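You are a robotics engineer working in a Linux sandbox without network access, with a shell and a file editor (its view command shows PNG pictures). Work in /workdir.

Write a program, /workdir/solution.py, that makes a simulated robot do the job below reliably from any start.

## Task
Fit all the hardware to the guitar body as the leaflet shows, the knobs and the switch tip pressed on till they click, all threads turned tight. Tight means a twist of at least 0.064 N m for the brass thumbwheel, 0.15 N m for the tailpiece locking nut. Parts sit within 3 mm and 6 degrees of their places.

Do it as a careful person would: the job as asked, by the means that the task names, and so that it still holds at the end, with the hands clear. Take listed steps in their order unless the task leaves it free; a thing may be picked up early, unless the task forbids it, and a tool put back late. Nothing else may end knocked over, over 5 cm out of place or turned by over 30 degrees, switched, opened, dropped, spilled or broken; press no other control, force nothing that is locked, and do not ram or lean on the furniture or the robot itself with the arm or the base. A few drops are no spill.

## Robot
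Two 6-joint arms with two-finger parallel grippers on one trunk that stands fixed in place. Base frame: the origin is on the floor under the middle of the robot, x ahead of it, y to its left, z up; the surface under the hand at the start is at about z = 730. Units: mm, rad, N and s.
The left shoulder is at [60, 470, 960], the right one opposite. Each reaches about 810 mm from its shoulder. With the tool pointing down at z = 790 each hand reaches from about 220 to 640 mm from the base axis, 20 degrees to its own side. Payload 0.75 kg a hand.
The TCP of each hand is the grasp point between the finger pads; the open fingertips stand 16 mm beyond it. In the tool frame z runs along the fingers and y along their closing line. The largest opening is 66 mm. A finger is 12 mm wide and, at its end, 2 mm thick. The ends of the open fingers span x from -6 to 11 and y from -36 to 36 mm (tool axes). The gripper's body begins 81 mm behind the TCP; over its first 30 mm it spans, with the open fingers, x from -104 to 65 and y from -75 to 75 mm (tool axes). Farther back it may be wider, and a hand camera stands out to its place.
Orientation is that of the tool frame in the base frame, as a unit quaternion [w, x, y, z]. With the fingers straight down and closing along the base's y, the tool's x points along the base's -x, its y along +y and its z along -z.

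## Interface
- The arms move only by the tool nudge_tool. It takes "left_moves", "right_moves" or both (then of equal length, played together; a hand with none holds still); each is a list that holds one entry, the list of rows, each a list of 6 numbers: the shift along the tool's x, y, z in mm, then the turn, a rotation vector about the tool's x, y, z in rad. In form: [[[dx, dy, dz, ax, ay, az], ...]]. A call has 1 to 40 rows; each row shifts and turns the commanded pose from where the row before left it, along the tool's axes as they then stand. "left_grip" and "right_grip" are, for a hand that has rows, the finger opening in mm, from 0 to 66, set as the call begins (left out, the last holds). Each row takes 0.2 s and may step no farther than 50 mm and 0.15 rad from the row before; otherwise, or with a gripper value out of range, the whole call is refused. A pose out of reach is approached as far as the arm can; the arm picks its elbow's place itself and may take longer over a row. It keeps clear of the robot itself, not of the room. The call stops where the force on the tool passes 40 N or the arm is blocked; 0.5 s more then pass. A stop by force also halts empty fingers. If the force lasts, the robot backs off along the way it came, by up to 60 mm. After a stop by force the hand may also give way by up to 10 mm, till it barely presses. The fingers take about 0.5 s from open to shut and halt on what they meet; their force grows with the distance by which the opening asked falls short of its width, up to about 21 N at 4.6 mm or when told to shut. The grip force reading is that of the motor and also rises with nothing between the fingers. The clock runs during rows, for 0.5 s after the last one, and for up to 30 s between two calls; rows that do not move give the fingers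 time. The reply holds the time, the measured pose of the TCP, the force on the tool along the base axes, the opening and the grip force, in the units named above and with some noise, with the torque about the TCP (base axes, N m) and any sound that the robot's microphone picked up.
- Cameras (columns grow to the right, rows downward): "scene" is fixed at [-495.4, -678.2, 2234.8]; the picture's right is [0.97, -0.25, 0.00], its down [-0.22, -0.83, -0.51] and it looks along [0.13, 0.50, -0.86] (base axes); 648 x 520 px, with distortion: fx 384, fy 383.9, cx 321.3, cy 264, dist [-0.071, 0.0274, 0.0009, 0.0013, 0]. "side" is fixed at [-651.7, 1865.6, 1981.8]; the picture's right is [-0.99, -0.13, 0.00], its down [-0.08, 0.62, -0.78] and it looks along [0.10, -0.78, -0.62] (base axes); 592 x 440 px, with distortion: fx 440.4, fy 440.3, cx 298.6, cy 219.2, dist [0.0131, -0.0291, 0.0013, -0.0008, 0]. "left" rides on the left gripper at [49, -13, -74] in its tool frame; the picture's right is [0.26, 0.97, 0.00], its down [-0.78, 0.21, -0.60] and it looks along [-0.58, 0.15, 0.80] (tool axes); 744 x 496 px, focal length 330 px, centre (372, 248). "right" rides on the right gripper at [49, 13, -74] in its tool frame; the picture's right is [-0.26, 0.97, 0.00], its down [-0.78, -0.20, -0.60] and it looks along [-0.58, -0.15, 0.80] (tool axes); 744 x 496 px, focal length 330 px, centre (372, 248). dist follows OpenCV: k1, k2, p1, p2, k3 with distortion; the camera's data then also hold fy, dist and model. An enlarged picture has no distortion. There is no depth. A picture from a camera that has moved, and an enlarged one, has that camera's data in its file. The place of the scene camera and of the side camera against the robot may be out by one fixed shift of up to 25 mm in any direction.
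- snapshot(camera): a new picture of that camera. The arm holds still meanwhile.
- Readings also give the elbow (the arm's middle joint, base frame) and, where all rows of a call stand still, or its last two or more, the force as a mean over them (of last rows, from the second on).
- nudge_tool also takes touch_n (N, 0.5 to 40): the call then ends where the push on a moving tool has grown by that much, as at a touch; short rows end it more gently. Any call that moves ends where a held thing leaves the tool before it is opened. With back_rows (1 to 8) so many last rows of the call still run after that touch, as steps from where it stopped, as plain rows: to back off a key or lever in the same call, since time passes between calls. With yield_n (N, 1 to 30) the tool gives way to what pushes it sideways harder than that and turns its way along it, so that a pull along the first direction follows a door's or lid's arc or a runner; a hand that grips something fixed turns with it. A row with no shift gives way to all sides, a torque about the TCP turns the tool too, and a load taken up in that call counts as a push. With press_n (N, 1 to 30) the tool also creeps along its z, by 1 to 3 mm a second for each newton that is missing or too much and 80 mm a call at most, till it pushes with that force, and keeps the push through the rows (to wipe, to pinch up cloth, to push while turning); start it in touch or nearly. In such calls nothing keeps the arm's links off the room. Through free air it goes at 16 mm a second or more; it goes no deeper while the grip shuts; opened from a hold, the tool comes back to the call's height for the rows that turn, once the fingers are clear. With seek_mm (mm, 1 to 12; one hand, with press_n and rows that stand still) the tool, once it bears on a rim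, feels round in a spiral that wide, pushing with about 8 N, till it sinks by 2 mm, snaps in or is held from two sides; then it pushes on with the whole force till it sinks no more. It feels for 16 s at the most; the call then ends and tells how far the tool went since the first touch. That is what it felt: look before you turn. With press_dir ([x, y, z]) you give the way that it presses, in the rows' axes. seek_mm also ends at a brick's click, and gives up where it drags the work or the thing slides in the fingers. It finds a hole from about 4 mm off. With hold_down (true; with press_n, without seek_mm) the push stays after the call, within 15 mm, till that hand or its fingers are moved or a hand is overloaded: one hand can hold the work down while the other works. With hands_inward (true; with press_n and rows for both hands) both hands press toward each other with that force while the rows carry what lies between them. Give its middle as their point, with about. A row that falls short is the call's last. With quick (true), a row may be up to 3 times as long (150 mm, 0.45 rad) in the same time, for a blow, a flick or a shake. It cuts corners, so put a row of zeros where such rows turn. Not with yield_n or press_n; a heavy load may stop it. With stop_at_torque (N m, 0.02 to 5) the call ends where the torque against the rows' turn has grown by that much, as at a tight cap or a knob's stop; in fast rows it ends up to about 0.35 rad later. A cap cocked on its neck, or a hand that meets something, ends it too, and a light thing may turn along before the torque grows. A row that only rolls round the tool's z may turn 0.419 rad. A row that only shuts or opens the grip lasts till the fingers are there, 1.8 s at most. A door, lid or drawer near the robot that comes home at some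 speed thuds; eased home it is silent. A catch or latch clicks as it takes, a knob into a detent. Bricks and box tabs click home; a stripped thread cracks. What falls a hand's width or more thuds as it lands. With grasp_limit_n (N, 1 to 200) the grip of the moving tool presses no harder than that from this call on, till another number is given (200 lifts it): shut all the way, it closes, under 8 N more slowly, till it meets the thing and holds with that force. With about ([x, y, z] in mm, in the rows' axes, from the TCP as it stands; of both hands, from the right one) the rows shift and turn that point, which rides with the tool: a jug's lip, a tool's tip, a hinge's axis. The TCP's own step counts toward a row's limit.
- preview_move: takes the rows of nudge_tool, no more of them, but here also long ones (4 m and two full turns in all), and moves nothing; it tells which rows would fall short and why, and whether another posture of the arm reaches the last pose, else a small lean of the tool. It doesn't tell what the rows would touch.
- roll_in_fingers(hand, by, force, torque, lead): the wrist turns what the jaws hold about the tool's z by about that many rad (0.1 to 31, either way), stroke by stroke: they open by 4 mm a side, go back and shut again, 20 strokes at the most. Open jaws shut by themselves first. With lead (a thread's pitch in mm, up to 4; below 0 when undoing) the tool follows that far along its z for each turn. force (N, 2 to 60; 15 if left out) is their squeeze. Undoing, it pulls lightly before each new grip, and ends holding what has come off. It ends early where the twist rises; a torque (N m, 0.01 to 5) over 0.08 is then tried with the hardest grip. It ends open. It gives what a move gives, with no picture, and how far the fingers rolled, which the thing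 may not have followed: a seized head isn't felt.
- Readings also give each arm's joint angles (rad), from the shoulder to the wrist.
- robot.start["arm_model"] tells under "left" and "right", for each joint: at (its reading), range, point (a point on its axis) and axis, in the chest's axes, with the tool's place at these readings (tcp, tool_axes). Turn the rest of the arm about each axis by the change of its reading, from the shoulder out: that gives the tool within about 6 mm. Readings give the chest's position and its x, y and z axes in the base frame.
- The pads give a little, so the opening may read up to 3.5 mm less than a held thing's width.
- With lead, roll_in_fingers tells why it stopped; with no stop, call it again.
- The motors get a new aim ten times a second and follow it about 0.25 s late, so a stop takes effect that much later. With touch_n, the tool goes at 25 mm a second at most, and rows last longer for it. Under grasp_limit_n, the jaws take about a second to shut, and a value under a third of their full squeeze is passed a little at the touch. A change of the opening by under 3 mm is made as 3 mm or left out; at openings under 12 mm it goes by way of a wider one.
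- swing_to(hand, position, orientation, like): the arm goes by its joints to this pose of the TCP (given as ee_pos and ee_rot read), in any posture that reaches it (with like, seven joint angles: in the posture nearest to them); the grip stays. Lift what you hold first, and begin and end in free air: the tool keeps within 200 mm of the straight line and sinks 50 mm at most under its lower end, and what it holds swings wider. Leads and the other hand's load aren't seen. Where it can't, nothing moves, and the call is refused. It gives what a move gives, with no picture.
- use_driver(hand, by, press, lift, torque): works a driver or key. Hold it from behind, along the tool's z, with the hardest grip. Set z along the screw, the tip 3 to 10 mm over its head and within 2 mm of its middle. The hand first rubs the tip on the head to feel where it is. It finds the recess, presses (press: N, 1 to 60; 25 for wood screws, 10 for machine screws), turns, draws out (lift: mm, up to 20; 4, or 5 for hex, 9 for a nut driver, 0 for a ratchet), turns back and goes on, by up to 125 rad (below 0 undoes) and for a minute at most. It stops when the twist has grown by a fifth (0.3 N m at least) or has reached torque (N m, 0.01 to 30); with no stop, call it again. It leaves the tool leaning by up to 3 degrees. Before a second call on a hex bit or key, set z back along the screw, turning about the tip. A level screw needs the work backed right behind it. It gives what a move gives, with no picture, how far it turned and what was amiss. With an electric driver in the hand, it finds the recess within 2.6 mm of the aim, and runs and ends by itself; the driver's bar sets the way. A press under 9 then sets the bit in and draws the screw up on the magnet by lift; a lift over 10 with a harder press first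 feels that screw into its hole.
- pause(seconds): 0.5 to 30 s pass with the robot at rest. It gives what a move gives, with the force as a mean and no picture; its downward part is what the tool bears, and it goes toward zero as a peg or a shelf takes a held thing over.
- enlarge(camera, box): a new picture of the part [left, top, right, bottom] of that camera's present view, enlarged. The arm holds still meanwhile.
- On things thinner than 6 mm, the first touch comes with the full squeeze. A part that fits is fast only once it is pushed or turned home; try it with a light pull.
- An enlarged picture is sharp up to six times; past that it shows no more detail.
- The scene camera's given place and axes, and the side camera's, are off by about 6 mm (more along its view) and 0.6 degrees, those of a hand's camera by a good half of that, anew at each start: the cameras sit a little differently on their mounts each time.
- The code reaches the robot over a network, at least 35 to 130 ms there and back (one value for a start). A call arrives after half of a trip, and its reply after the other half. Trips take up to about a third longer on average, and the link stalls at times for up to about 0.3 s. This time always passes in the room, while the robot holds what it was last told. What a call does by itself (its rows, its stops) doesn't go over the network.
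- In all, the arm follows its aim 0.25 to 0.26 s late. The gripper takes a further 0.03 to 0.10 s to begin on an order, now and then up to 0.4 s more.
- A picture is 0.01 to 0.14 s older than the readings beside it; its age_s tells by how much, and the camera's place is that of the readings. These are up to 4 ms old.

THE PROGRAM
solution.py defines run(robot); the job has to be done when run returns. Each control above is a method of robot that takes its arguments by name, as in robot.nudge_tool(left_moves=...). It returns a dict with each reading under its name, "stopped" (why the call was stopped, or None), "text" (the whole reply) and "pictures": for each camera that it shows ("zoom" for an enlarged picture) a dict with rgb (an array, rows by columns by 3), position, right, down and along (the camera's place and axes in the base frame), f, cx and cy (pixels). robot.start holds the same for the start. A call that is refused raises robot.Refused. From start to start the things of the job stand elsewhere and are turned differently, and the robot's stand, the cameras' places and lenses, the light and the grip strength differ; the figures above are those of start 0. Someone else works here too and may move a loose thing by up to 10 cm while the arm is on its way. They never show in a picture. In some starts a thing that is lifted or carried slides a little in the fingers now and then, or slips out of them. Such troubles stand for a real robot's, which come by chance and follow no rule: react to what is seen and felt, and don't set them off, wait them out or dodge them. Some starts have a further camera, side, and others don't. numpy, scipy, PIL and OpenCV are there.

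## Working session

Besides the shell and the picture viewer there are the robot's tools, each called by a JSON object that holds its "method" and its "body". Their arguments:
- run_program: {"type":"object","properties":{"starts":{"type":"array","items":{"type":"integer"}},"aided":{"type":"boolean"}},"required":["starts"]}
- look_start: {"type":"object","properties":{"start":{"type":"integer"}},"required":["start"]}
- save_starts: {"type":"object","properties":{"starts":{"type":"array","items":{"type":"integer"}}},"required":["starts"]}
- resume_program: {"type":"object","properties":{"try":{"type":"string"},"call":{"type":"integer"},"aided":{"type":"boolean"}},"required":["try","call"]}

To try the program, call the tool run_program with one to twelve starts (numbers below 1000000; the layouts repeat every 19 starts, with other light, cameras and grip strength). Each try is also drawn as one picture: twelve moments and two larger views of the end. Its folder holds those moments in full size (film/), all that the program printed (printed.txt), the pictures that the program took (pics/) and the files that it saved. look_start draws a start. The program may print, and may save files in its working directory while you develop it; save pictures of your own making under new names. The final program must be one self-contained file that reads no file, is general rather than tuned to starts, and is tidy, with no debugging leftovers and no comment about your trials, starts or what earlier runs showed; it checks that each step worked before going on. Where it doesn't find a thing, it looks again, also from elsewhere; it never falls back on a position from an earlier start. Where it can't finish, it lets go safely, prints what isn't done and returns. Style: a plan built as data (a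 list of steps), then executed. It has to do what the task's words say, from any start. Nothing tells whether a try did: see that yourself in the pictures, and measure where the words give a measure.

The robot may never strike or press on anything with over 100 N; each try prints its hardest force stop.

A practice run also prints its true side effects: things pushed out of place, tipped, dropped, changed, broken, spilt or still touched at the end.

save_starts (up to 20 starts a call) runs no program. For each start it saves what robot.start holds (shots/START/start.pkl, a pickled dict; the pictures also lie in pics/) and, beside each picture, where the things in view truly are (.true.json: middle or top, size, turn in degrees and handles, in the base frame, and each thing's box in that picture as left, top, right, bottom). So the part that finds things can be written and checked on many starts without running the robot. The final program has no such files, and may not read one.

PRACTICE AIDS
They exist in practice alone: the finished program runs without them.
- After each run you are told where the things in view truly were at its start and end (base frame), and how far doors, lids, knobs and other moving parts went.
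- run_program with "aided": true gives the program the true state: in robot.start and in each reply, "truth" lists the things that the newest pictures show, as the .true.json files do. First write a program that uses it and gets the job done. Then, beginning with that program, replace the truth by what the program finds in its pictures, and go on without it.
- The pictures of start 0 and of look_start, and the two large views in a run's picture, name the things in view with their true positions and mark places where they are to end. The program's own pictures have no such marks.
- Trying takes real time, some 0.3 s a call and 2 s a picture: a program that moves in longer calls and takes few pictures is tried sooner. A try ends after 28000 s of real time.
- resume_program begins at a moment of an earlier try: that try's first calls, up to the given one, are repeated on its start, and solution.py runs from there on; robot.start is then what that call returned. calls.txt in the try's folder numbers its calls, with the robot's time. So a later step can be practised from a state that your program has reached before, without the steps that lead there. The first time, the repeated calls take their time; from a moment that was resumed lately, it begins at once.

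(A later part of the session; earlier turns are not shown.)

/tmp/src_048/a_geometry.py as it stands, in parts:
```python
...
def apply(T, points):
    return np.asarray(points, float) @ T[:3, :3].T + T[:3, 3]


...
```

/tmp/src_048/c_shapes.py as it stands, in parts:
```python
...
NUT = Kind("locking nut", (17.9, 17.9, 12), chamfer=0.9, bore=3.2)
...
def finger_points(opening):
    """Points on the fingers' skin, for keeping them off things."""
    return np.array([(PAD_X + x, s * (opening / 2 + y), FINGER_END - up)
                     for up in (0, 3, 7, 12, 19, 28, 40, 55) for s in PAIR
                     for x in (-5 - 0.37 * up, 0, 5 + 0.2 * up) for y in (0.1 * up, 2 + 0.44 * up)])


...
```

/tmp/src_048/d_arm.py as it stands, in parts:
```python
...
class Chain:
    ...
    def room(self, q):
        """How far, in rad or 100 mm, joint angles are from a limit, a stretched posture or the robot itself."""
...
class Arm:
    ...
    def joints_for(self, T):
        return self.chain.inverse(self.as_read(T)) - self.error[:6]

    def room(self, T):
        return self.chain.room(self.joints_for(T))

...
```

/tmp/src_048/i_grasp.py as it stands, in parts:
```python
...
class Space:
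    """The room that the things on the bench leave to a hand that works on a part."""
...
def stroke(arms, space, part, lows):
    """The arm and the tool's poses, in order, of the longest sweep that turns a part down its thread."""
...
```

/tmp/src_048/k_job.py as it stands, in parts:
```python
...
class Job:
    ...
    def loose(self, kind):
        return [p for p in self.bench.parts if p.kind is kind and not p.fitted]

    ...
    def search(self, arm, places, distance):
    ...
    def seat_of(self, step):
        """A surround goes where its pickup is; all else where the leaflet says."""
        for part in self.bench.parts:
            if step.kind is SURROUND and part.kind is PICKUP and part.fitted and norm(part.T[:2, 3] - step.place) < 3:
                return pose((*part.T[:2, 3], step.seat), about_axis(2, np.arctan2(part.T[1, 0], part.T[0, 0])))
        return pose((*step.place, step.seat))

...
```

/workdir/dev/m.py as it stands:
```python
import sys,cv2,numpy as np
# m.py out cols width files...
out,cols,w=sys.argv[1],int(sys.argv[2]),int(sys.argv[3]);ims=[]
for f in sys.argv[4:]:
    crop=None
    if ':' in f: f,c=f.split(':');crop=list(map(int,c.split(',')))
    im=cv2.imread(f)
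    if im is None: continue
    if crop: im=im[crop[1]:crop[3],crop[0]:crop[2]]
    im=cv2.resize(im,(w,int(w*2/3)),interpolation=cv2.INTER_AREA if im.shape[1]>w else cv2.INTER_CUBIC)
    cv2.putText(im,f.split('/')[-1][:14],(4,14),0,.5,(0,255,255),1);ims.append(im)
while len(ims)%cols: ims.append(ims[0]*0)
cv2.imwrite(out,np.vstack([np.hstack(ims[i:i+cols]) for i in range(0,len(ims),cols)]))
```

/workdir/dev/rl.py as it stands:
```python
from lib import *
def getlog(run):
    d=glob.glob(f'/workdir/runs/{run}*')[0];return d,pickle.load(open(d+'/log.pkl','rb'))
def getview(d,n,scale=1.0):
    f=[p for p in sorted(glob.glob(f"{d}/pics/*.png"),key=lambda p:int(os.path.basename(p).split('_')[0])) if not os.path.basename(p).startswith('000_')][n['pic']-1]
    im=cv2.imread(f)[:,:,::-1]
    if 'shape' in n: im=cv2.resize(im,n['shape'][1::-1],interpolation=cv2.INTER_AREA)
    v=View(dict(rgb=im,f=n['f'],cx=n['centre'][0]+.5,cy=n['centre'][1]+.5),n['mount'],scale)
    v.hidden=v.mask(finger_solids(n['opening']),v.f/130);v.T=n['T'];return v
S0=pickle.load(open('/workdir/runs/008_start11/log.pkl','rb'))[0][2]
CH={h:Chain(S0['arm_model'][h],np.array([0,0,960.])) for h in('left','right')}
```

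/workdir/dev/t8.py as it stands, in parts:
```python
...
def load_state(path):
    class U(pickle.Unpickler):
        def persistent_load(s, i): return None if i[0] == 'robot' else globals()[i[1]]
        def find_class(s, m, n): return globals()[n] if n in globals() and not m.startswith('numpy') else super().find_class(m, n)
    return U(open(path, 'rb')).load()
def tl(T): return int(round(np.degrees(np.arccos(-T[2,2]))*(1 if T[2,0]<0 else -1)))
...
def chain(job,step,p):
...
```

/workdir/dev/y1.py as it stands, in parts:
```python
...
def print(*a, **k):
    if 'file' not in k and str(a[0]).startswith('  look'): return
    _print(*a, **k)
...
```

View /tmp/a.png

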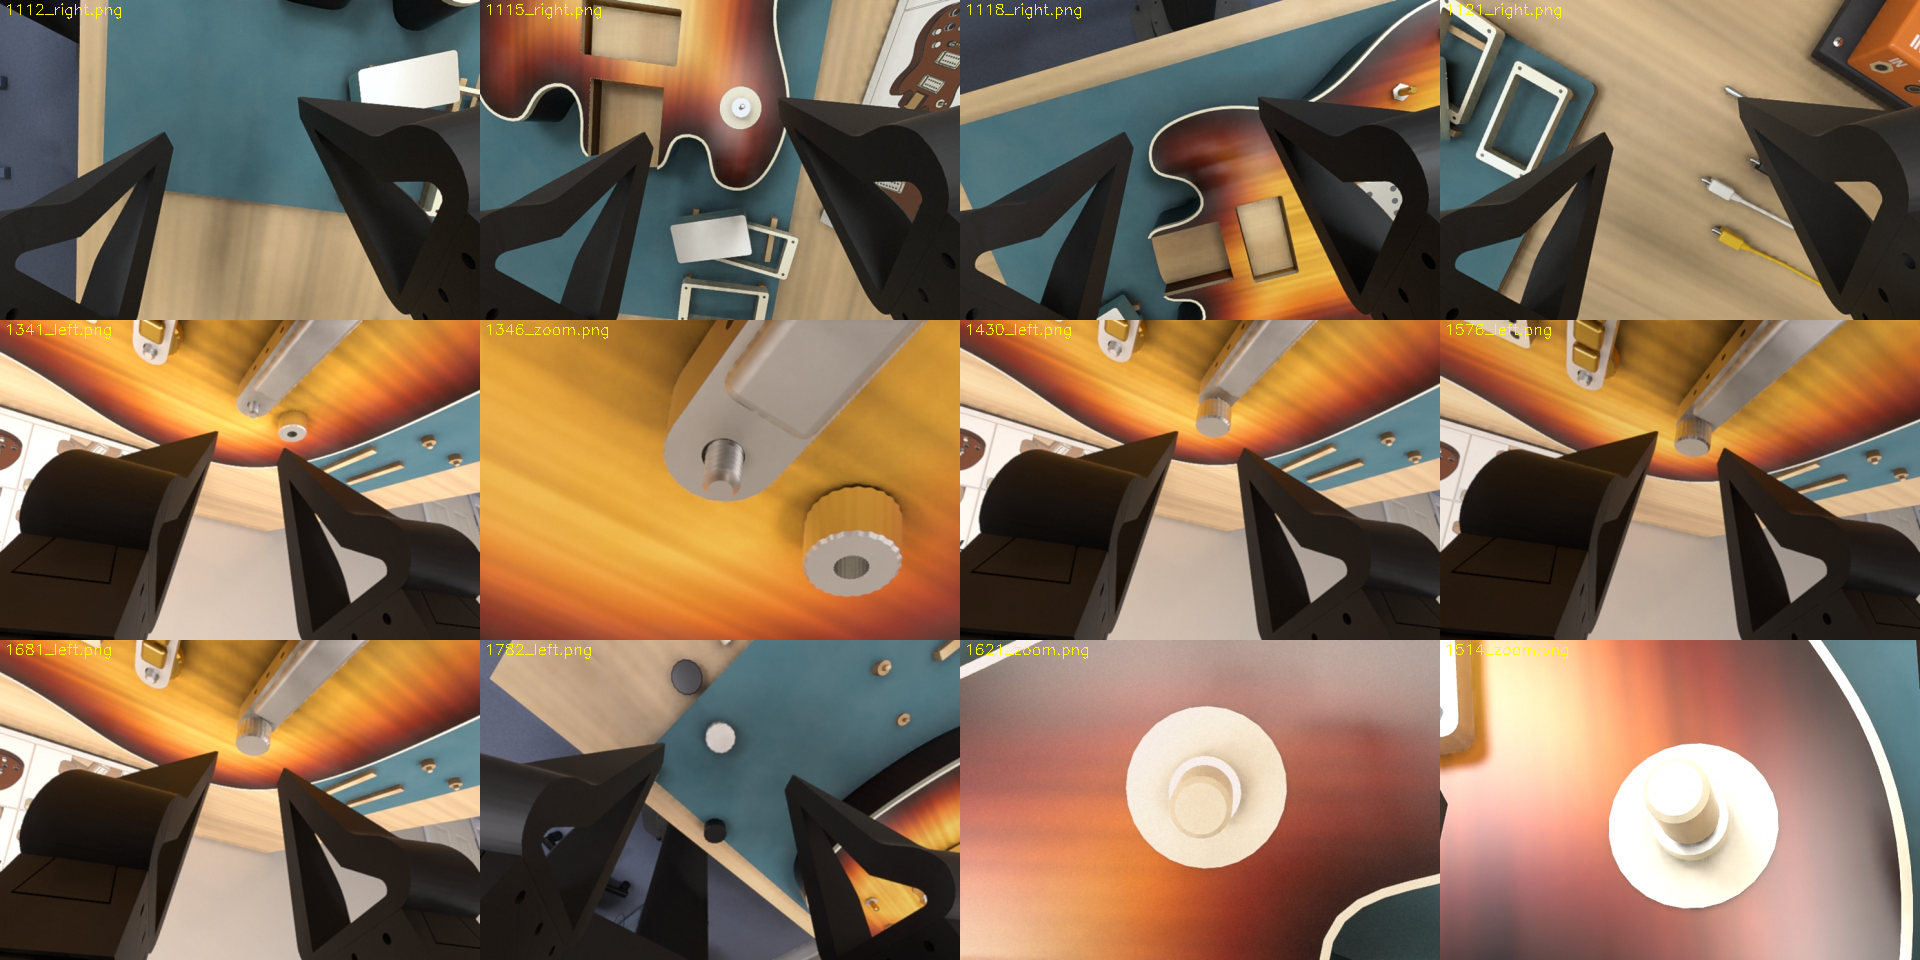

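```bash
cd /workdir; python3 - <<'E'
import glob,re,numpy as np
for d in sorted(glob.glob('runs/042_*')):
    step=None;rows=[]
    for l in open(d+'/detail.txt'):
        if 'STEP' in l: step=l.split('STEP')[1].strip()
        if step and 'nut' in step:
            if 'STROKE' in l: rows.append(dict(s=step[-10:],how=l.split('STROKE')[1].strip(),idle=[],pk=[],yaw=[]))
            elif ' stroke ' in l and rows: rows[-1]['idle'].append(float(l.split('tw')[1].split()[0]))
            elif 'wring' in l and rows:
                rows[-1]['pk'].append(max(eval(re.search(r'wring (\[.*?\])',l)[1])or[0]))
                m=re.search(r'yaw (-?\d+)',l); rows[-1]['yaw'].append(int(m[1]) if m else None)
    for r in rows:
        if r['pk']: print(d[-4:],int(d[-4:])%19,r['s'],r['how'],'idle %.2f'%np.mean(r['idle'] or [0]),'top',sorted(r['pk'])[::-1][:6],'n',len(r['pk']))
E
cd dev; export PYTHONPATH=$PYTHONPATH:.; cat > t9.py <<'E'
from t8 import *
d,L=getlog('042_start1050')
ns=[int(l[1:].split()[0]) for l in open(d+'/detail.txt') if 'STEP locking nut at (41' in l]; job=load_state(f'{d}/state{ns[-1]}.pkl')
step=job.left_to_do[0]; p=job.loose(NUT)[0]; p.T=job.seat_of(step); sp=Space(job.bench,p)
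for a in job.arms: a.mishaps=[]
for k in range(4):
    a,P=stroke(job.arms,sp,p,(2,6)); q=a.joints_for(P)
    print(a.side,'tilt',tl(P[0]),'n',len(P),'low %.1f'%(apply(P[0],finger_points(18))[:,2].min()-p.T[2,3]),'az',np.degrees(np.arctan2(P[0,1,1],P[0,0,1])).round(),'dq',(q[4]-q[0]).round(2),'room',a.chain.room(q[:6]).round(2))
    a.mishaps+=list(P[:7:3])
E
python3 t9.py
```

```text
1047 2 (-41, 102) left tilt -5 deg 315.0 idle 0.00 top [22, 19, 19, 18, 18, 17] n 17
1047 2  (41, 102) left tilt 15 deg 150.0 idle 0.00 top [18, 17, 17, 17, 16, 16] n 18
1050 5 (-41, 102) left tilt 5 deg 240.0 idle 0.05 top [13, 13, 12, 12, 12, 11] n 7
1050 5 (-41, 102) left tilt 5 deg 210.0 idle 0.00 top [20, 18, 18, 16, 16, 16] n 17
1050 5  (41, 102) left tilt 30 deg 112.5 idle -0.03 top [20, 19, 18, 14, 14, 14] n 23
1051 6 (-41, 102) left tilt -10 deg 322.5 idle 0.01 top [22, 18, 17, 16, 14, 14] n 19
1051 6  (41, 102) left tilt 0 deg 307.5 idle 0.04 top [29, 26, 23, 22, 21, 20] n 10
1052 7 (-41, 102) left tilt -10 deg 322.5 idle 0.00 top [26, 25, 24, 21, 20, 19] n 10
1052 7  (41, 102) left tilt -5 deg 315.0 idle 0.01 top [23, 21, 21, 20, 20, 20] n 12
1054 9 (-41, 102) left tilt 5 deg 225.0 idle 0.04 top [28, 27, 26, 26, 24, 21] n 8
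1054 9  (41, 102) left tilt 35 deg 105.0 idle -0.04 top [30, 22, 20, 18, 18, 17] n 12
1055 10 (-41, 102) left tilt -10 deg 315.0 idle -0.00 top [26, 19, 19, 17, 17, 17] n 14
1055 10  (41, 102) left tilt 5 deg 307.5 idle 0.02 top [25, 25, 25, 21, 20, 19] n 10
1057 12 (-41, 102) left tilt -10 deg 322.5 idle 0.02 top [24, 21, 21, 20, 20, 19] n 12
1057 12  (41, 102) left tilt 0 deg 307.5 idle 0.04 top [23, 22, 21, 21, 21, 21] n 11
1058 13 (-41, 102) left tilt -5 deg 315.0 idle 0.02 top [29, 28, 27, 26, 23, 18] n 8
1058 13  (41, 102) left tilt 0 deg 315.0 idle 0.02 top [27, 23, 22, 22, 22, 21] n 11
1059 14 (-41, 102) left tilt -5 deg 315.0 idle 0.03 top [21, 20, 20, 20, 19, 18] n 15
1059 14  (41, 102) left tilt -5 deg 315.0 idle 0.02 top [24, 22, 19, 17, 17, 15] n 15
1060 15 (-41, 102) left tilt -10 deg 315.0 idle 0.01 top [17, 17, 17, 15, 15, 14] n 24
1060 15  (41, 102) left tilt 0 deg 307.5 idle 0.04 top [17, 16, 16, 15, 15, 15] n 22
1061 16 (-41, 102) left tilt -10 deg 322.5 idle 0.06 top [22, 20, 19, 19, 19, 18] n 13
1061 16  (41, 102) left tilt 0 deg 322.5 idle 0.05 top [24, 21, 20, 19, 19, 19] n 12
1062 17 (-41, 102) left tilt -5 deg 315.0 idle 0.03 top [26, 23, 22, 22, 21, 20] n 10
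1062 17  (41, 102) left tilt 10 deg 150.0 idle 0.01 top [30, 21, 20, 19, 19, 18] n 11
left tilt 30 n 16 low 6.0 az 105.0 dq [ 0.06 -0.19  0.37 -0.13 -0.41  0.52] room [0.11 0.18 0.23 0.27 0.3  0.32]
left tilt 25 n 14 low 6.0 az 90.0 dq [ 0.07 -0.1   0.2  -0.23 -0.24  0.66] room [0.18 0.22 0.25 0.27 0.28 0.29]
left tilt -30 n 7 low 6.0 az -142.0 dq [ 0.09  0.11 -0.22 -0.28  0.31  0.71] room [0.26 0.34 0.31 0.28 0.24 0.19]
left tilt -25 n 7 low 6.0 az -75.0 dq [ 0.06 -0.19  0.37 -0.13 -0.37  0.54] room [0.09 0.15 0.2  0.24 0.27 0.29]
```

```bash
cd /workdir; cmp solution.py /tmp/solution_048.py && echo same
```

```text
same
```

{"method": "run_program", "body": {"starts": [3002,3003,3006,3008,3010,3013,3016], "aided": false}}

```text
start 3002: the program ran to its end; ended at 2412 s after 1515 calls; force stops 0; side effects: none; picture: runs/049_start3002/film.png
truly, at the start (base frame, mm): maple pickup shim middle [339.0, -308.0, 743.0], turned -90.0 degrees; nickel pickup middle [440.0, -308.0, 749.0], turned -90.0 degrees; pickup surround middle [550.0, -308.0, 750.0], turned -90.0 degrees; maple pickup shim middle [329.0, -369.0, 743.0], turned -70.0 degrees; nickel pickup middle [458.0, -469.0, 740.0], turned -104.0 degrees; pickup surround middle [550.0, -384.0, 750.0], turned -90.0 degrees; six-saddle bridge middle [532.0, 240.0, 752.0], turned 0.0 degrees; tailpiece bar middle [578.0, 240.0, 754.0], turned 0.0 degrees; brass thumbwheel middle [482.0, 290.0, 749.0], turned 90.0 degrees; tailpiece locking nut middle [430.0, 278.0, 745.0], turned 90.0 degrees; brass thumbwheel middle [482.0, 238.0, 749.0], turned 90.0 degrees; tailpiece locking nut middle [430.0, 226.0, 745.0], turned 90.0 degrees; white volume knob middle [315.0, 327.0, 743.0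], turned -38.0 degrees; white volume knob middle [424.0, 183.0, 746.0], turned 122.0 degrees; black tone knob middle [365.0, 243.0, 746.0], turned 148.0 degrees; black tone knob middle [283.0, 210.0, 746.0], turned -105.0 degrees
truly, at the end (base frame, mm): maple pickup shim middle [449.0, -50.0, 769.0], turned 90.0 degrees; nickel pickup middle [448.0, -50.0, 783.0], turned 90.0 degrees; pickup surround middle [448.0, -50.0, 785.0], turned -90.0 degrees; maple pickup shim middle [450.0, -140.0, 769.0], turned -90.0 degrees; nickel pickup middle [449.0, -140.0, 783.0], turned 91.0 degrees; pickup surround middle [450.0, -139.0, 785.0], turned -89.0 degrees; six-saddle bridge middle [447.0, -3.0, 795.0], turned 90.0 degrees; tailpiece bar middle [447.0, 51.0, 792.0], turned 90.0 degrees; brass thumbwheel middle [484.0, -2.0, 786.0], turned 32.0 degrees; brass thumbwheel middle [410.0, -3.0, 786.0], turned -7.0 degrees; tailpiece locking nut middle [406.0, 51.0, 802.0], turned -96.0 degrees; white volume knob middle [321.0, 20.0, 791.0], turned -131.0 degrees; white volume knob middle [355.0, -19.0, 791.0], turned 108.0 degrees; black tone knob middle [339.0, 91.0, 791.0], turned 143.0 degrees; black tone knob middle [359.0, 45.0, 791.0], turned -135.0 degrees; switch tip middle [537.0, -184.0, 796.0], turned -32.0 degrees
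truly, parts that move: mailer front wall turns from 90 (shut) to 0 (open) degrees: 0 at the start, 0 to 0 on the way, 0 at the end
locking nut at (41, 102): the locking nut is the other way round

start 3003: the program ran to its end; ended at 2397 s after 1501 calls; force stops 0; side effects: none; picture: runs/049_start3003/film.png
truly, at the start (base frame, mm): maple pickup shim middle [339.0, -208.0, 743.0], turned -90.0 degrees; nickel pickup middle [451.0, -226.0, 749.0], turned 95.0 degrees; pickup surround middle [550.0, -208.0, 750.0], turned -90.0 degrees; maple pickup shim middle [293.0, -288.0, 743.0], turned -62.0 degrees; nickel pickup middle [438.0, -310.0, 749.0], turned -170.0 degrees; pickup surround middle [550.0, -284.0, 750.0], turned -90.0 degrees; six-saddle bridge middle [532.0, 340.0, 752.0], turned 0.0 degrees; tailpiece bar middle [578.0, 340.0, 754.0], turned 0.0 degrees; brass thumbwheel middle [482.0, 390.0, 749.0], turned 90.0 degrees; tailpiece locking nut middle [430.0, 419.0, 745.0], turned -149.0 degrees; brass thumbwheel middle [482.0, 338.0, 749.0], turned 90.0 degrees; tailpiece locking nut middle [430.0, 326.0, 745.0], turned 90.0 degrees; white volume knob middle [382.0, 401.0, 746.0], turned -45.0 degrees; black tone knob middle [269.0, 230.0, 742.0], turned 148.0 degrees; black tone knob middle [491.0, 438.0, 737.0], turned -24.0 degrees; switch tip middle [307.0, 410.0, 744.0], turned -57.0 degrees
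truly, at the end (base frame, mm): nickel pickup middle [449.0, 51.0, 783.0], turned -90.0 degrees; pickup surround middle [450.0, 51.0, 785.0], turned -91.0 degrees; maple pickup shim middle [450.0, -39.0, 769.0], turned 90.0 degrees; nickel pickup middle [450.0, -40.0, 783.0], turned -90.0 degrees; pickup surround middle [450.0, -39.0, 785.0], turned -90.0 degrees; six-saddle bridge middle [449.0, 97.0, 795.0], turned -90.0 degrees; tailpiece bar middle [449.0, 151.0, 792.0], turned -90.0 degrees; brass thumbwheel middle [486.0, 98.0, 786.0], turned 145.0 degrees; tailpiece locking nut middle [489.0, 152.0, 802.0], turned -141.0 degrees; white volume knob middle [322.0, 122.0, 791.0], turned -105.0 degrees; white volume knob middle [357.0, 82.0, 791.0], turned -162.0 degrees; black tone knob middle [360.0, 146.0, 791.0], turned 176.0 degrees; black tone knob middle [340.0, 192.0, 791.0], turned -94.0 degrees; switch tip middle [537.0, -84.0, 796.0], turned -109.0 degrees; yellow power plug middle [543.0, -499.0, 736.0], turned 92.0 degrees; white power plug middle [582.0, -464.0, 736.0], turned 91.0 degrees
shim at (0, 0): the shim isn't at [-110. -258.    4.]

start 3006: the program ran to its end; ended at 4470 s after 2591 calls; force stops 0; side effects: body tip on the floor; picture: runs/049_start3006/film.png
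truly, at the start (base frame, mm): maple pickup shim middle [301.0, -184.0, 743.0], turned -90.0 degrees; nickel pickup middle [440.0, -208.0, 749.0], turned -90.0 degrees; pickup surround middle [550.0, -208.0, 750.0], turned -90.0 degrees; maple pickup shim middle [308.0, -297.0, 743.0], turned 113.0 degrees; nickel pickup middle [444.0, -308.0, 749.0], turned 151.0 degrees; pickup surround middle [550.0, -284.0, 750.0], turned -90.0 degrees; six-saddle bridge middle [532.0, 340.0, 752.0], turned 0.0 degrees; tailpiece bar middle [578.0, 340.0, 754.0], turned 0.0 degrees; brass thumbwheel middle [482.0, 390.0, 749.0], turned 90.0 degrees; tailpiece locking nut middle [444.0, 363.0, 745.0], turned 44.0 degrees; brass thumbwheel middle [482.0, 338.0, 749.0], turned 90.0 degrees; tailpiece locking nut middle [430.0, 326.0, 745.0], turned 90.0 degrees; white volume knob middle [366.0, 418.0, 746.0], turned 95.0 degrees; white volume knob middle [376.0, 366.0, 746.0], turned -66.0 degrees; black tone knob middle [264.0, 427.0, 737.0], turned 9.0 degrees; black tone knob middle [267.0, 302.0, 737.0], turned -77.0 degrees
truly, at the end (base frame, mm): maple pickup shim middle [447.0, 50.0, 769.0], turned 89.0 degrees; nickel pickup middle [448.0, 51.0, 783.0], turned 90.0 degrees; pickup surround middle [447.0, 52.0, 785.0], turned -90.0 degrees; maple pickup shim middle [449.0, -39.0, 769.0], turned -89.0 degrees; nickel pickup middle [449.0, -39.0, 783.0], turned 90.0 degrees; pickup surround middle [449.0, -38.0, 785.0], turned -90.0 degrees; six-saddle bridge middle [448.0, 99.0, 795.0], turned -90.0 degrees; tailpiece bar middle [446.0, 152.0, 792.0], turned -90.0 degrees; white volume knob middle [321.0, 121.0, 791.0], turned 165.0 degrees; white volume knob middle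 [355.0, 82.0, 791.0], turned -3.0 degrees; black tone knob middle [338.0, 192.0, 791.0], turned 43.0 degrees; black tone knob middle [359.0, 146.0, 791.0], turned -84.0 degrees; yellow power plug middle [543.0, -499.0, 736.0], turned 92.0 degrees; white power plug middle [582.0, -464.0, 736.0], turned 91.0 degrees; black power plug middle [621.0, -494.0, 736.0], turned 91.0 degrees; sunburst guitar body middle [447.0, 50.0, 771.0], turned -90.0 degrees
switch tip at (88, -134): the switch tip isn't at [-166.  322.    6.]
switch tip at (88, -134): no switch tip is to be found
switch tip at (88, -134): no switch tip is to be found
not done: switch tip at (88, -134)

start 3008: the program ran to its end; ended at 2679 s after 1631 calls; force stops 0; side effects: none; picture: runs/049_start3008/film.png
truly, at the start (base frame, mm): maple pickup shim middle [358.0, -273.0, 743.0], turned 16.0 degrees; nickel pickup middle [453.0, -260.0, 749.0], turned -63.0 degrees; pickup surround middle [550.0, -258.0, 750.0], turned -90.0 degrees; maple pickup shim middle [351.0, -361.0, 743.0], turned -126.0 degrees; nickel pickup middle [451.0, -388.0, 745.0], turned 88.0 degrees; pickup surround middle [550.0, -334.0, 750.0], turned -90.0 degrees; six-saddle bridge middle [532.0, 290.0, 752.0], turned 0.0 degrees; tailpiece bar middle [578.0, 290.0, 754.0], turned 0.0 degrees; brass thumbwheel middle [482.0, 340.0, 749.0], turned 90.0 degrees; tailpiece locking nut middle [443.0, 332.0, 745.0], turned -150.0 degrees; brass thumbwheel middle [482.0, 288.0, 749.0], turned 90.0 degrees; tailpiece locking nut middle [430.0, 276.0, 745.0], turned 90.0 degrees; white volume knob middle [302.0, 340.0, 746.0], turned 71.0 degrees; white volume knob middle [269.0, 215.0, 742.0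], turned -98.0 degrees; black tone knob middle [480.0, 388.0, 737.0], turned 93.0 degrees; black tone knob middle [373.0, 388.0, 737.0], turned 63.0 degrees
truly, at the end (base frame, mm): maple pickup shim middle [450.0, 0.0, 769.0], turned -90.0 degrees; nickel pickup middle [450.0, 2.0, 783.0], turned 90.0 degrees; pickup surround middle [450.0, 2.0, 785.0], turned -90.0 degrees; maple pickup shim middle [450.0, -89.0, 769.0], turned 90.0 degrees; nickel pickup middle [449.0, -88.0, 783.0], turned 90.0 degrees; pickup surround middle [450.0, -88.0, 785.0], turned -90.0 degrees; six-saddle bridge middle [449.0, 49.0, 795.0], turned 90.0 degrees; tailpiece bar middle [449.0, 102.0, 792.0], turned -90.0 degrees; brass thumbwheel middle [486.0, 49.0, 786.0], turned -30.0 degrees; tailpiece locking nut middle [489.0, 103.0, 802.0], turned -12.0 degrees; brass thumbwheel middle [412.0, 49.0, 786.0], turned -177.0 degrees; tailpiece locking nut middle [407.0, 103.0, 802.0], turned -110.0 degrees; white volume knob middle [323.0, 72.0, 791.0], turned 103.0 degrees; white volume knob middle [357.0, 32.0, 791.0], turned -73.0 degrees; black tone knob middle [340.0, 142.0, 791.0], turned 10.0 degrees; black tone knob middle [360.0, 96.0, 791.0], turned 135.0 degrees
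shim at (0, 0): the shim isn't at [ -91. -273.    4.]

start 3010: the program ran to its end; ended at 2790 s after 1752 calls; force stops 0; side effects: none; picture: runs/049_start3010/film.png
truly, at the start (base frame, mm): maple pickup shim middle [439.0, -258.0, 743.0], turned -90.0 degrees; nickel pickup middle [540.0, -258.0, 749.0], turned -90.0 degrees; pickup surround middle [650.0, -258.0, 750.0], turned -90.0 degrees; maple pickup shim middle [386.0, -360.0, 743.0], turned -157.0 degrees; nickel pickup middle [540.0, -334.0, 749.0], turned -90.0 degrees; pickup surround middle [650.0, -334.0, 750.0], turned -90.0 degrees; six-saddle bridge middle [632.0, 290.0, 752.0], turned 0.0 degrees; tailpiece bar middle [678.0, 290.0, 754.0], turned 0.0 degrees; brass thumbwheel middle [582.0, 340.0, 749.0], turned 90.0 degrees; tailpiece locking nut middle [530.0, 328.0, 745.0], turned 90.0 degrees; brass thumbwheel middle [582.0, 288.0, 749.0], turned 90.0 degrees; tailpiece locking nut middle [530.0, 276.0, 745.0], turned 90.0 degrees; white volume knob middle [420.0, 337.0, 746.0], turned -123.0 degrees; white volume knob middle [552.0, 390.0, 737.0], turned 141.0 degrees; black tone knob middle [382.0, 384.0, 737.0], turned -20.0 degrees; black tone knob middle [365.0, 287.0, 737.0], turned -70.0 degrees
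truly, at the end (base frame, mm): maple pickup shim middle [549.0, 0.0, 769.0], turned 90.0 degrees; nickel pickup middle [549.0, 2.0, 783.0], turned -90.0 degrees; pickup surround middle [550.0, 2.0, 785.0], turned -90.0 degrees; maple pickup shim middle [550.0, -89.0, 769.0], turned -90.0 degrees; nickel pickup middle [550.0, -89.0, 783.0], turned -90.0 degrees; pickup surround middle [550.0, -89.0, 785.0], turned -90.0 degrees; six-saddle bridge middle [548.0, 49.0, 795.0], turned 90.0 degrees; tailpiece bar middle [548.0, 102.0, 792.0], turned 90.0 degrees; brass thumbwheel middle [511.0, 49.0, 786.0], turned 108.0 degrees; tailpiece locking nut middle [507.0, 103.0, 802.0], turned 49.0 degrees; white volume knob middle [456.0, 33.0, 791.0], turned 122.0 degrees; white volume knob middle [422.0, 73.0, 791.0], turned -105.0 degrees; black tone knob middle [440.0, 143.0, 791.0], turned 27.0 degrees; black tone knob middle [460.0, 97.0, 791.0], turned -46.0 degrees; switch tip middle [637.0, -133.0, 795.0], turned -97.0 degrees
truly, parts that move: mailer left front ear turns from 90 (shut) to 0 (open) degrees: -0 at the start, -0 to -0 on the way, -0 at the end; mailer front wall turns from 90 (shut) to 0 (open) degrees: 0 at the start, 0 to 0 on the way, 0 at the end; mailer right front ear turns from 90 (shut) to 0 (open) degrees: -0 at the start, -0 to -0 on the way, -0 at the end

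start 3013: the program ran to its end; ended at 2571 s after 1504 calls; force stops 0; side effects: none; picture: runs/049_start3013/film.png
truly, at the start (base frame, mm): maple pickup shim middle [371.0, -271.0, 743.0], turned -177.0 degrees; nickel pickup middle [440.0, -258.0, 749.0], turned -90.0 degrees; pickup surround middle [550.0, -258.0, 750.0], turned -90.0 degrees; maple pickup shim middle [328.0, -366.0, 743.0], turned 129.0 degrees; nickel pickup middle [454.0, -358.0, 749.0], turned -76.0 degrees; pickup surround middle [550.0, -334.0, 750.0], turned -90.0 degrees; six-saddle bridge middle [532.0, 290.0, 752.0], turned 0.0 degrees; tailpiece bar middle [578.0, 290.0, 754.0], turned 0.0 degrees; brass thumbwheel middle [482.0, 340.0, 749.0], turned 90.0 degrees; brass thumbwheel middle [482.0, 288.0, 749.0], turned 90.0 degrees; tailpiece locking nut middle [430.0, 276.0, 745.0], turned 90.0 degrees; white volume knob middle [350.0, 232.0, 746.0], turned -168.0 degrees; white volume knob middle [315.0, 342.0, 746.0], turned 180.0 degrees; black tone knob middle [269.0, 97.0, 742.0], turned -173.0 degrees; black tone knob middle [406.0, 235.0, 746.0], turned -92.0 degrees; switch tip middle [359.0, 385.0, 735.0], turned -54.0 degrees
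truly, at the end (base frame, mm): maple pickup shim middle [449.0, 1.0, 769.0], turned 90.0 degrees; nickel pickup middle [448.0, 1.0, 783.0], turned 90.0 degrees; pickup surround middle [448.0, 0.0, 785.0], turned -90.0 degrees; maple pickup shim middle [449.0, -88.0, 769.0], turned -90.0 degrees; nickel pickup middle [449.0, -88.0, 783.0], turned 90.0 degrees; pickup surround middle [449.0, -88.0, 785.0], turned -90.0 degrees; six-saddle bridge middle [448.0, 49.0, 795.0], turned 90.0 degrees; tailpiece bar middle [448.0, 103.0, 792.0], turned 90.0 degrees; tailpiece locking nut middle [488.0, 103.0, 802.0], turned -51.0 degrees; brass thumbwheel middle [411.0, 49.0, 786.0], turned 110.0 degrees; white volume knob middle [356.0, 33.0, 791.0], turned -167.0 degrees; white volume knob middle [322.0, 73.0, 791.0], turned -164.0 degrees; black tone knob middle [359.0, 97.0, 791.0], turned -174.0 degrees; black tone knob middle [339.0, 143.0, 791.0], turned 15.0 degrees; switch tip middle [536.0, -133.0, 795.0], turned -59.0 degrees; yellow power plug middle [543.0, -549.0, 736.0], turned 92.0 degrees
thumbwheel at (-37, 48): the thumbwheel isn't at [ 33. 288.  10.]

start 3016: the program ran to its end; ended at 2309 s after 1531 calls; force stops 0; side effects: none; picture: runs/049_start3016/film.png
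truly, at the start (base frame, mm): maple pickup shim middle [339.0, -208.0, 743.0], turned -90.0 degrees; nickel pickup middle [440.0, -208.0, 749.0], turned -90.0 degrees; pickup surround middle [550.0, -208.0, 750.0], turned -90.0 degrees; maple pickup shim middle [313.0, -314.0, 743.0], turned 31.0 degrees; nickel pickup middle [440.0, -284.0, 749.0], turned -90.0 degrees; pickup surround middle [550.0, -284.0, 750.0], turned -90.0 degrees; six-saddle bridge middle [532.0, 340.0, 752.0], turned 0.0 degrees; tailpiece bar middle [578.0, 340.0, 754.0], turned 0.0 degrees; brass thumbwheel middle [482.0, 390.0, 749.0], turned 90.0 degrees; tailpiece locking nut middle [417.0, 348.0, 745.0], turned -101.0 degrees; brass thumbwheel middle [482.0, 338.0, 749.0], turned 90.0 degrees; tailpiece locking nut middle [455.0, 437.0, 739.0], turned 6.0 degrees; white volume knob middle [361.0, 282.0, 746.0], turned -167.0 degrees; white volume knob middle [388.0, 407.0, 746.0], turned 69.0 degrees; black tone knob middle [305.0, 320.0, 746.0], turned 74.0 degrees; black tone knob middle [413.0, 305.0, 746.0], turned 54.0 degrees
truly, at the end (base frame, mm): nickel pickup middle [448.0, 53.0, 783.0], turned -90.0 degrees; pickup surround middle [449.0, 53.0, 785.0], turned -90.0 degrees; maple pickup shim middle [449.0, -37.0, 769.0], turned 90.0 degrees; nickel pickup middle [449.0, -37.0, 783.0], turned -90.0 degrees; pickup surround middle [449.0, -37.0, 785.0], turned -90.0 degrees; six-saddle bridge middle [448.0, 100.0, 795.0], turned -90.0 degrees; tailpiece bar middle [447.0, 154.0, 792.0], turned -91.0 degrees; white volume knob middle [356.0, 84.0, 791.0], turned 121.0 degrees; white volume knob middle [322.0, 124.0, 791.0], turned 20.0 degrees; black tone knob middle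 [339.0, 194.0, 791.0], turned 62.0 degrees; black tone knob middle [359.0, 148.0, 791.0], turned -64.0 degrees; switch tip middle [536.0, -82.0, 795.0], turned 94.0 degrees; yellow power plug middle [543.0, -499.0, 736.0], turned 92.0 degrees; white power plug middle [582.0, -464.0, 736.0], turned 91.0 degrees; black power plug middle [621.0, -494.0, 736.0], turned 91.0 degrees; sunburst guitar body middle [448.0, 52.0, 771.0], turned -90.0 degrees
shim at (0, 0): the shim isn't at [-110. -258.    5.]
switch tip at (88, -134): the left arm can't reach there
```

```bash
cd /workdir; cmp solution.py /tmp/solution_048.py && echo same; P=runs/049_start3006/pics; Z=$(ls $P/*zoom.png | sort -t/ -k4 -n | tail -40 | head -0); python3 dev/m.py /tmp/a.png 2 500 $(ls runs/049_start3008/pics/*zoom.png | sort -t/ -k4 -n | tail -1) runs/049_start3006/film.png
```

```text
same
```

View /tmp/a.png

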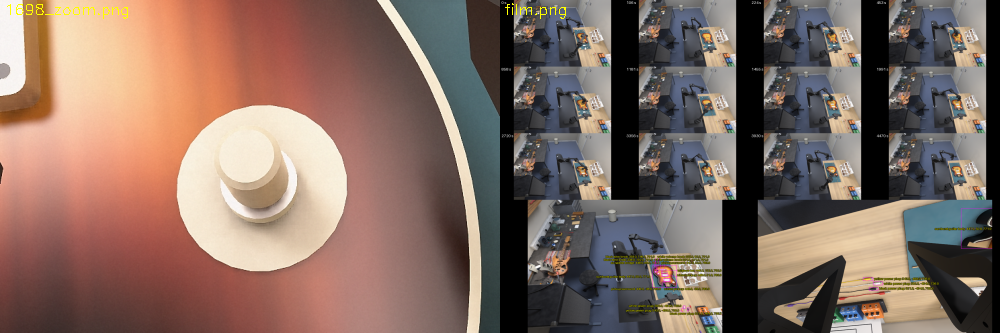

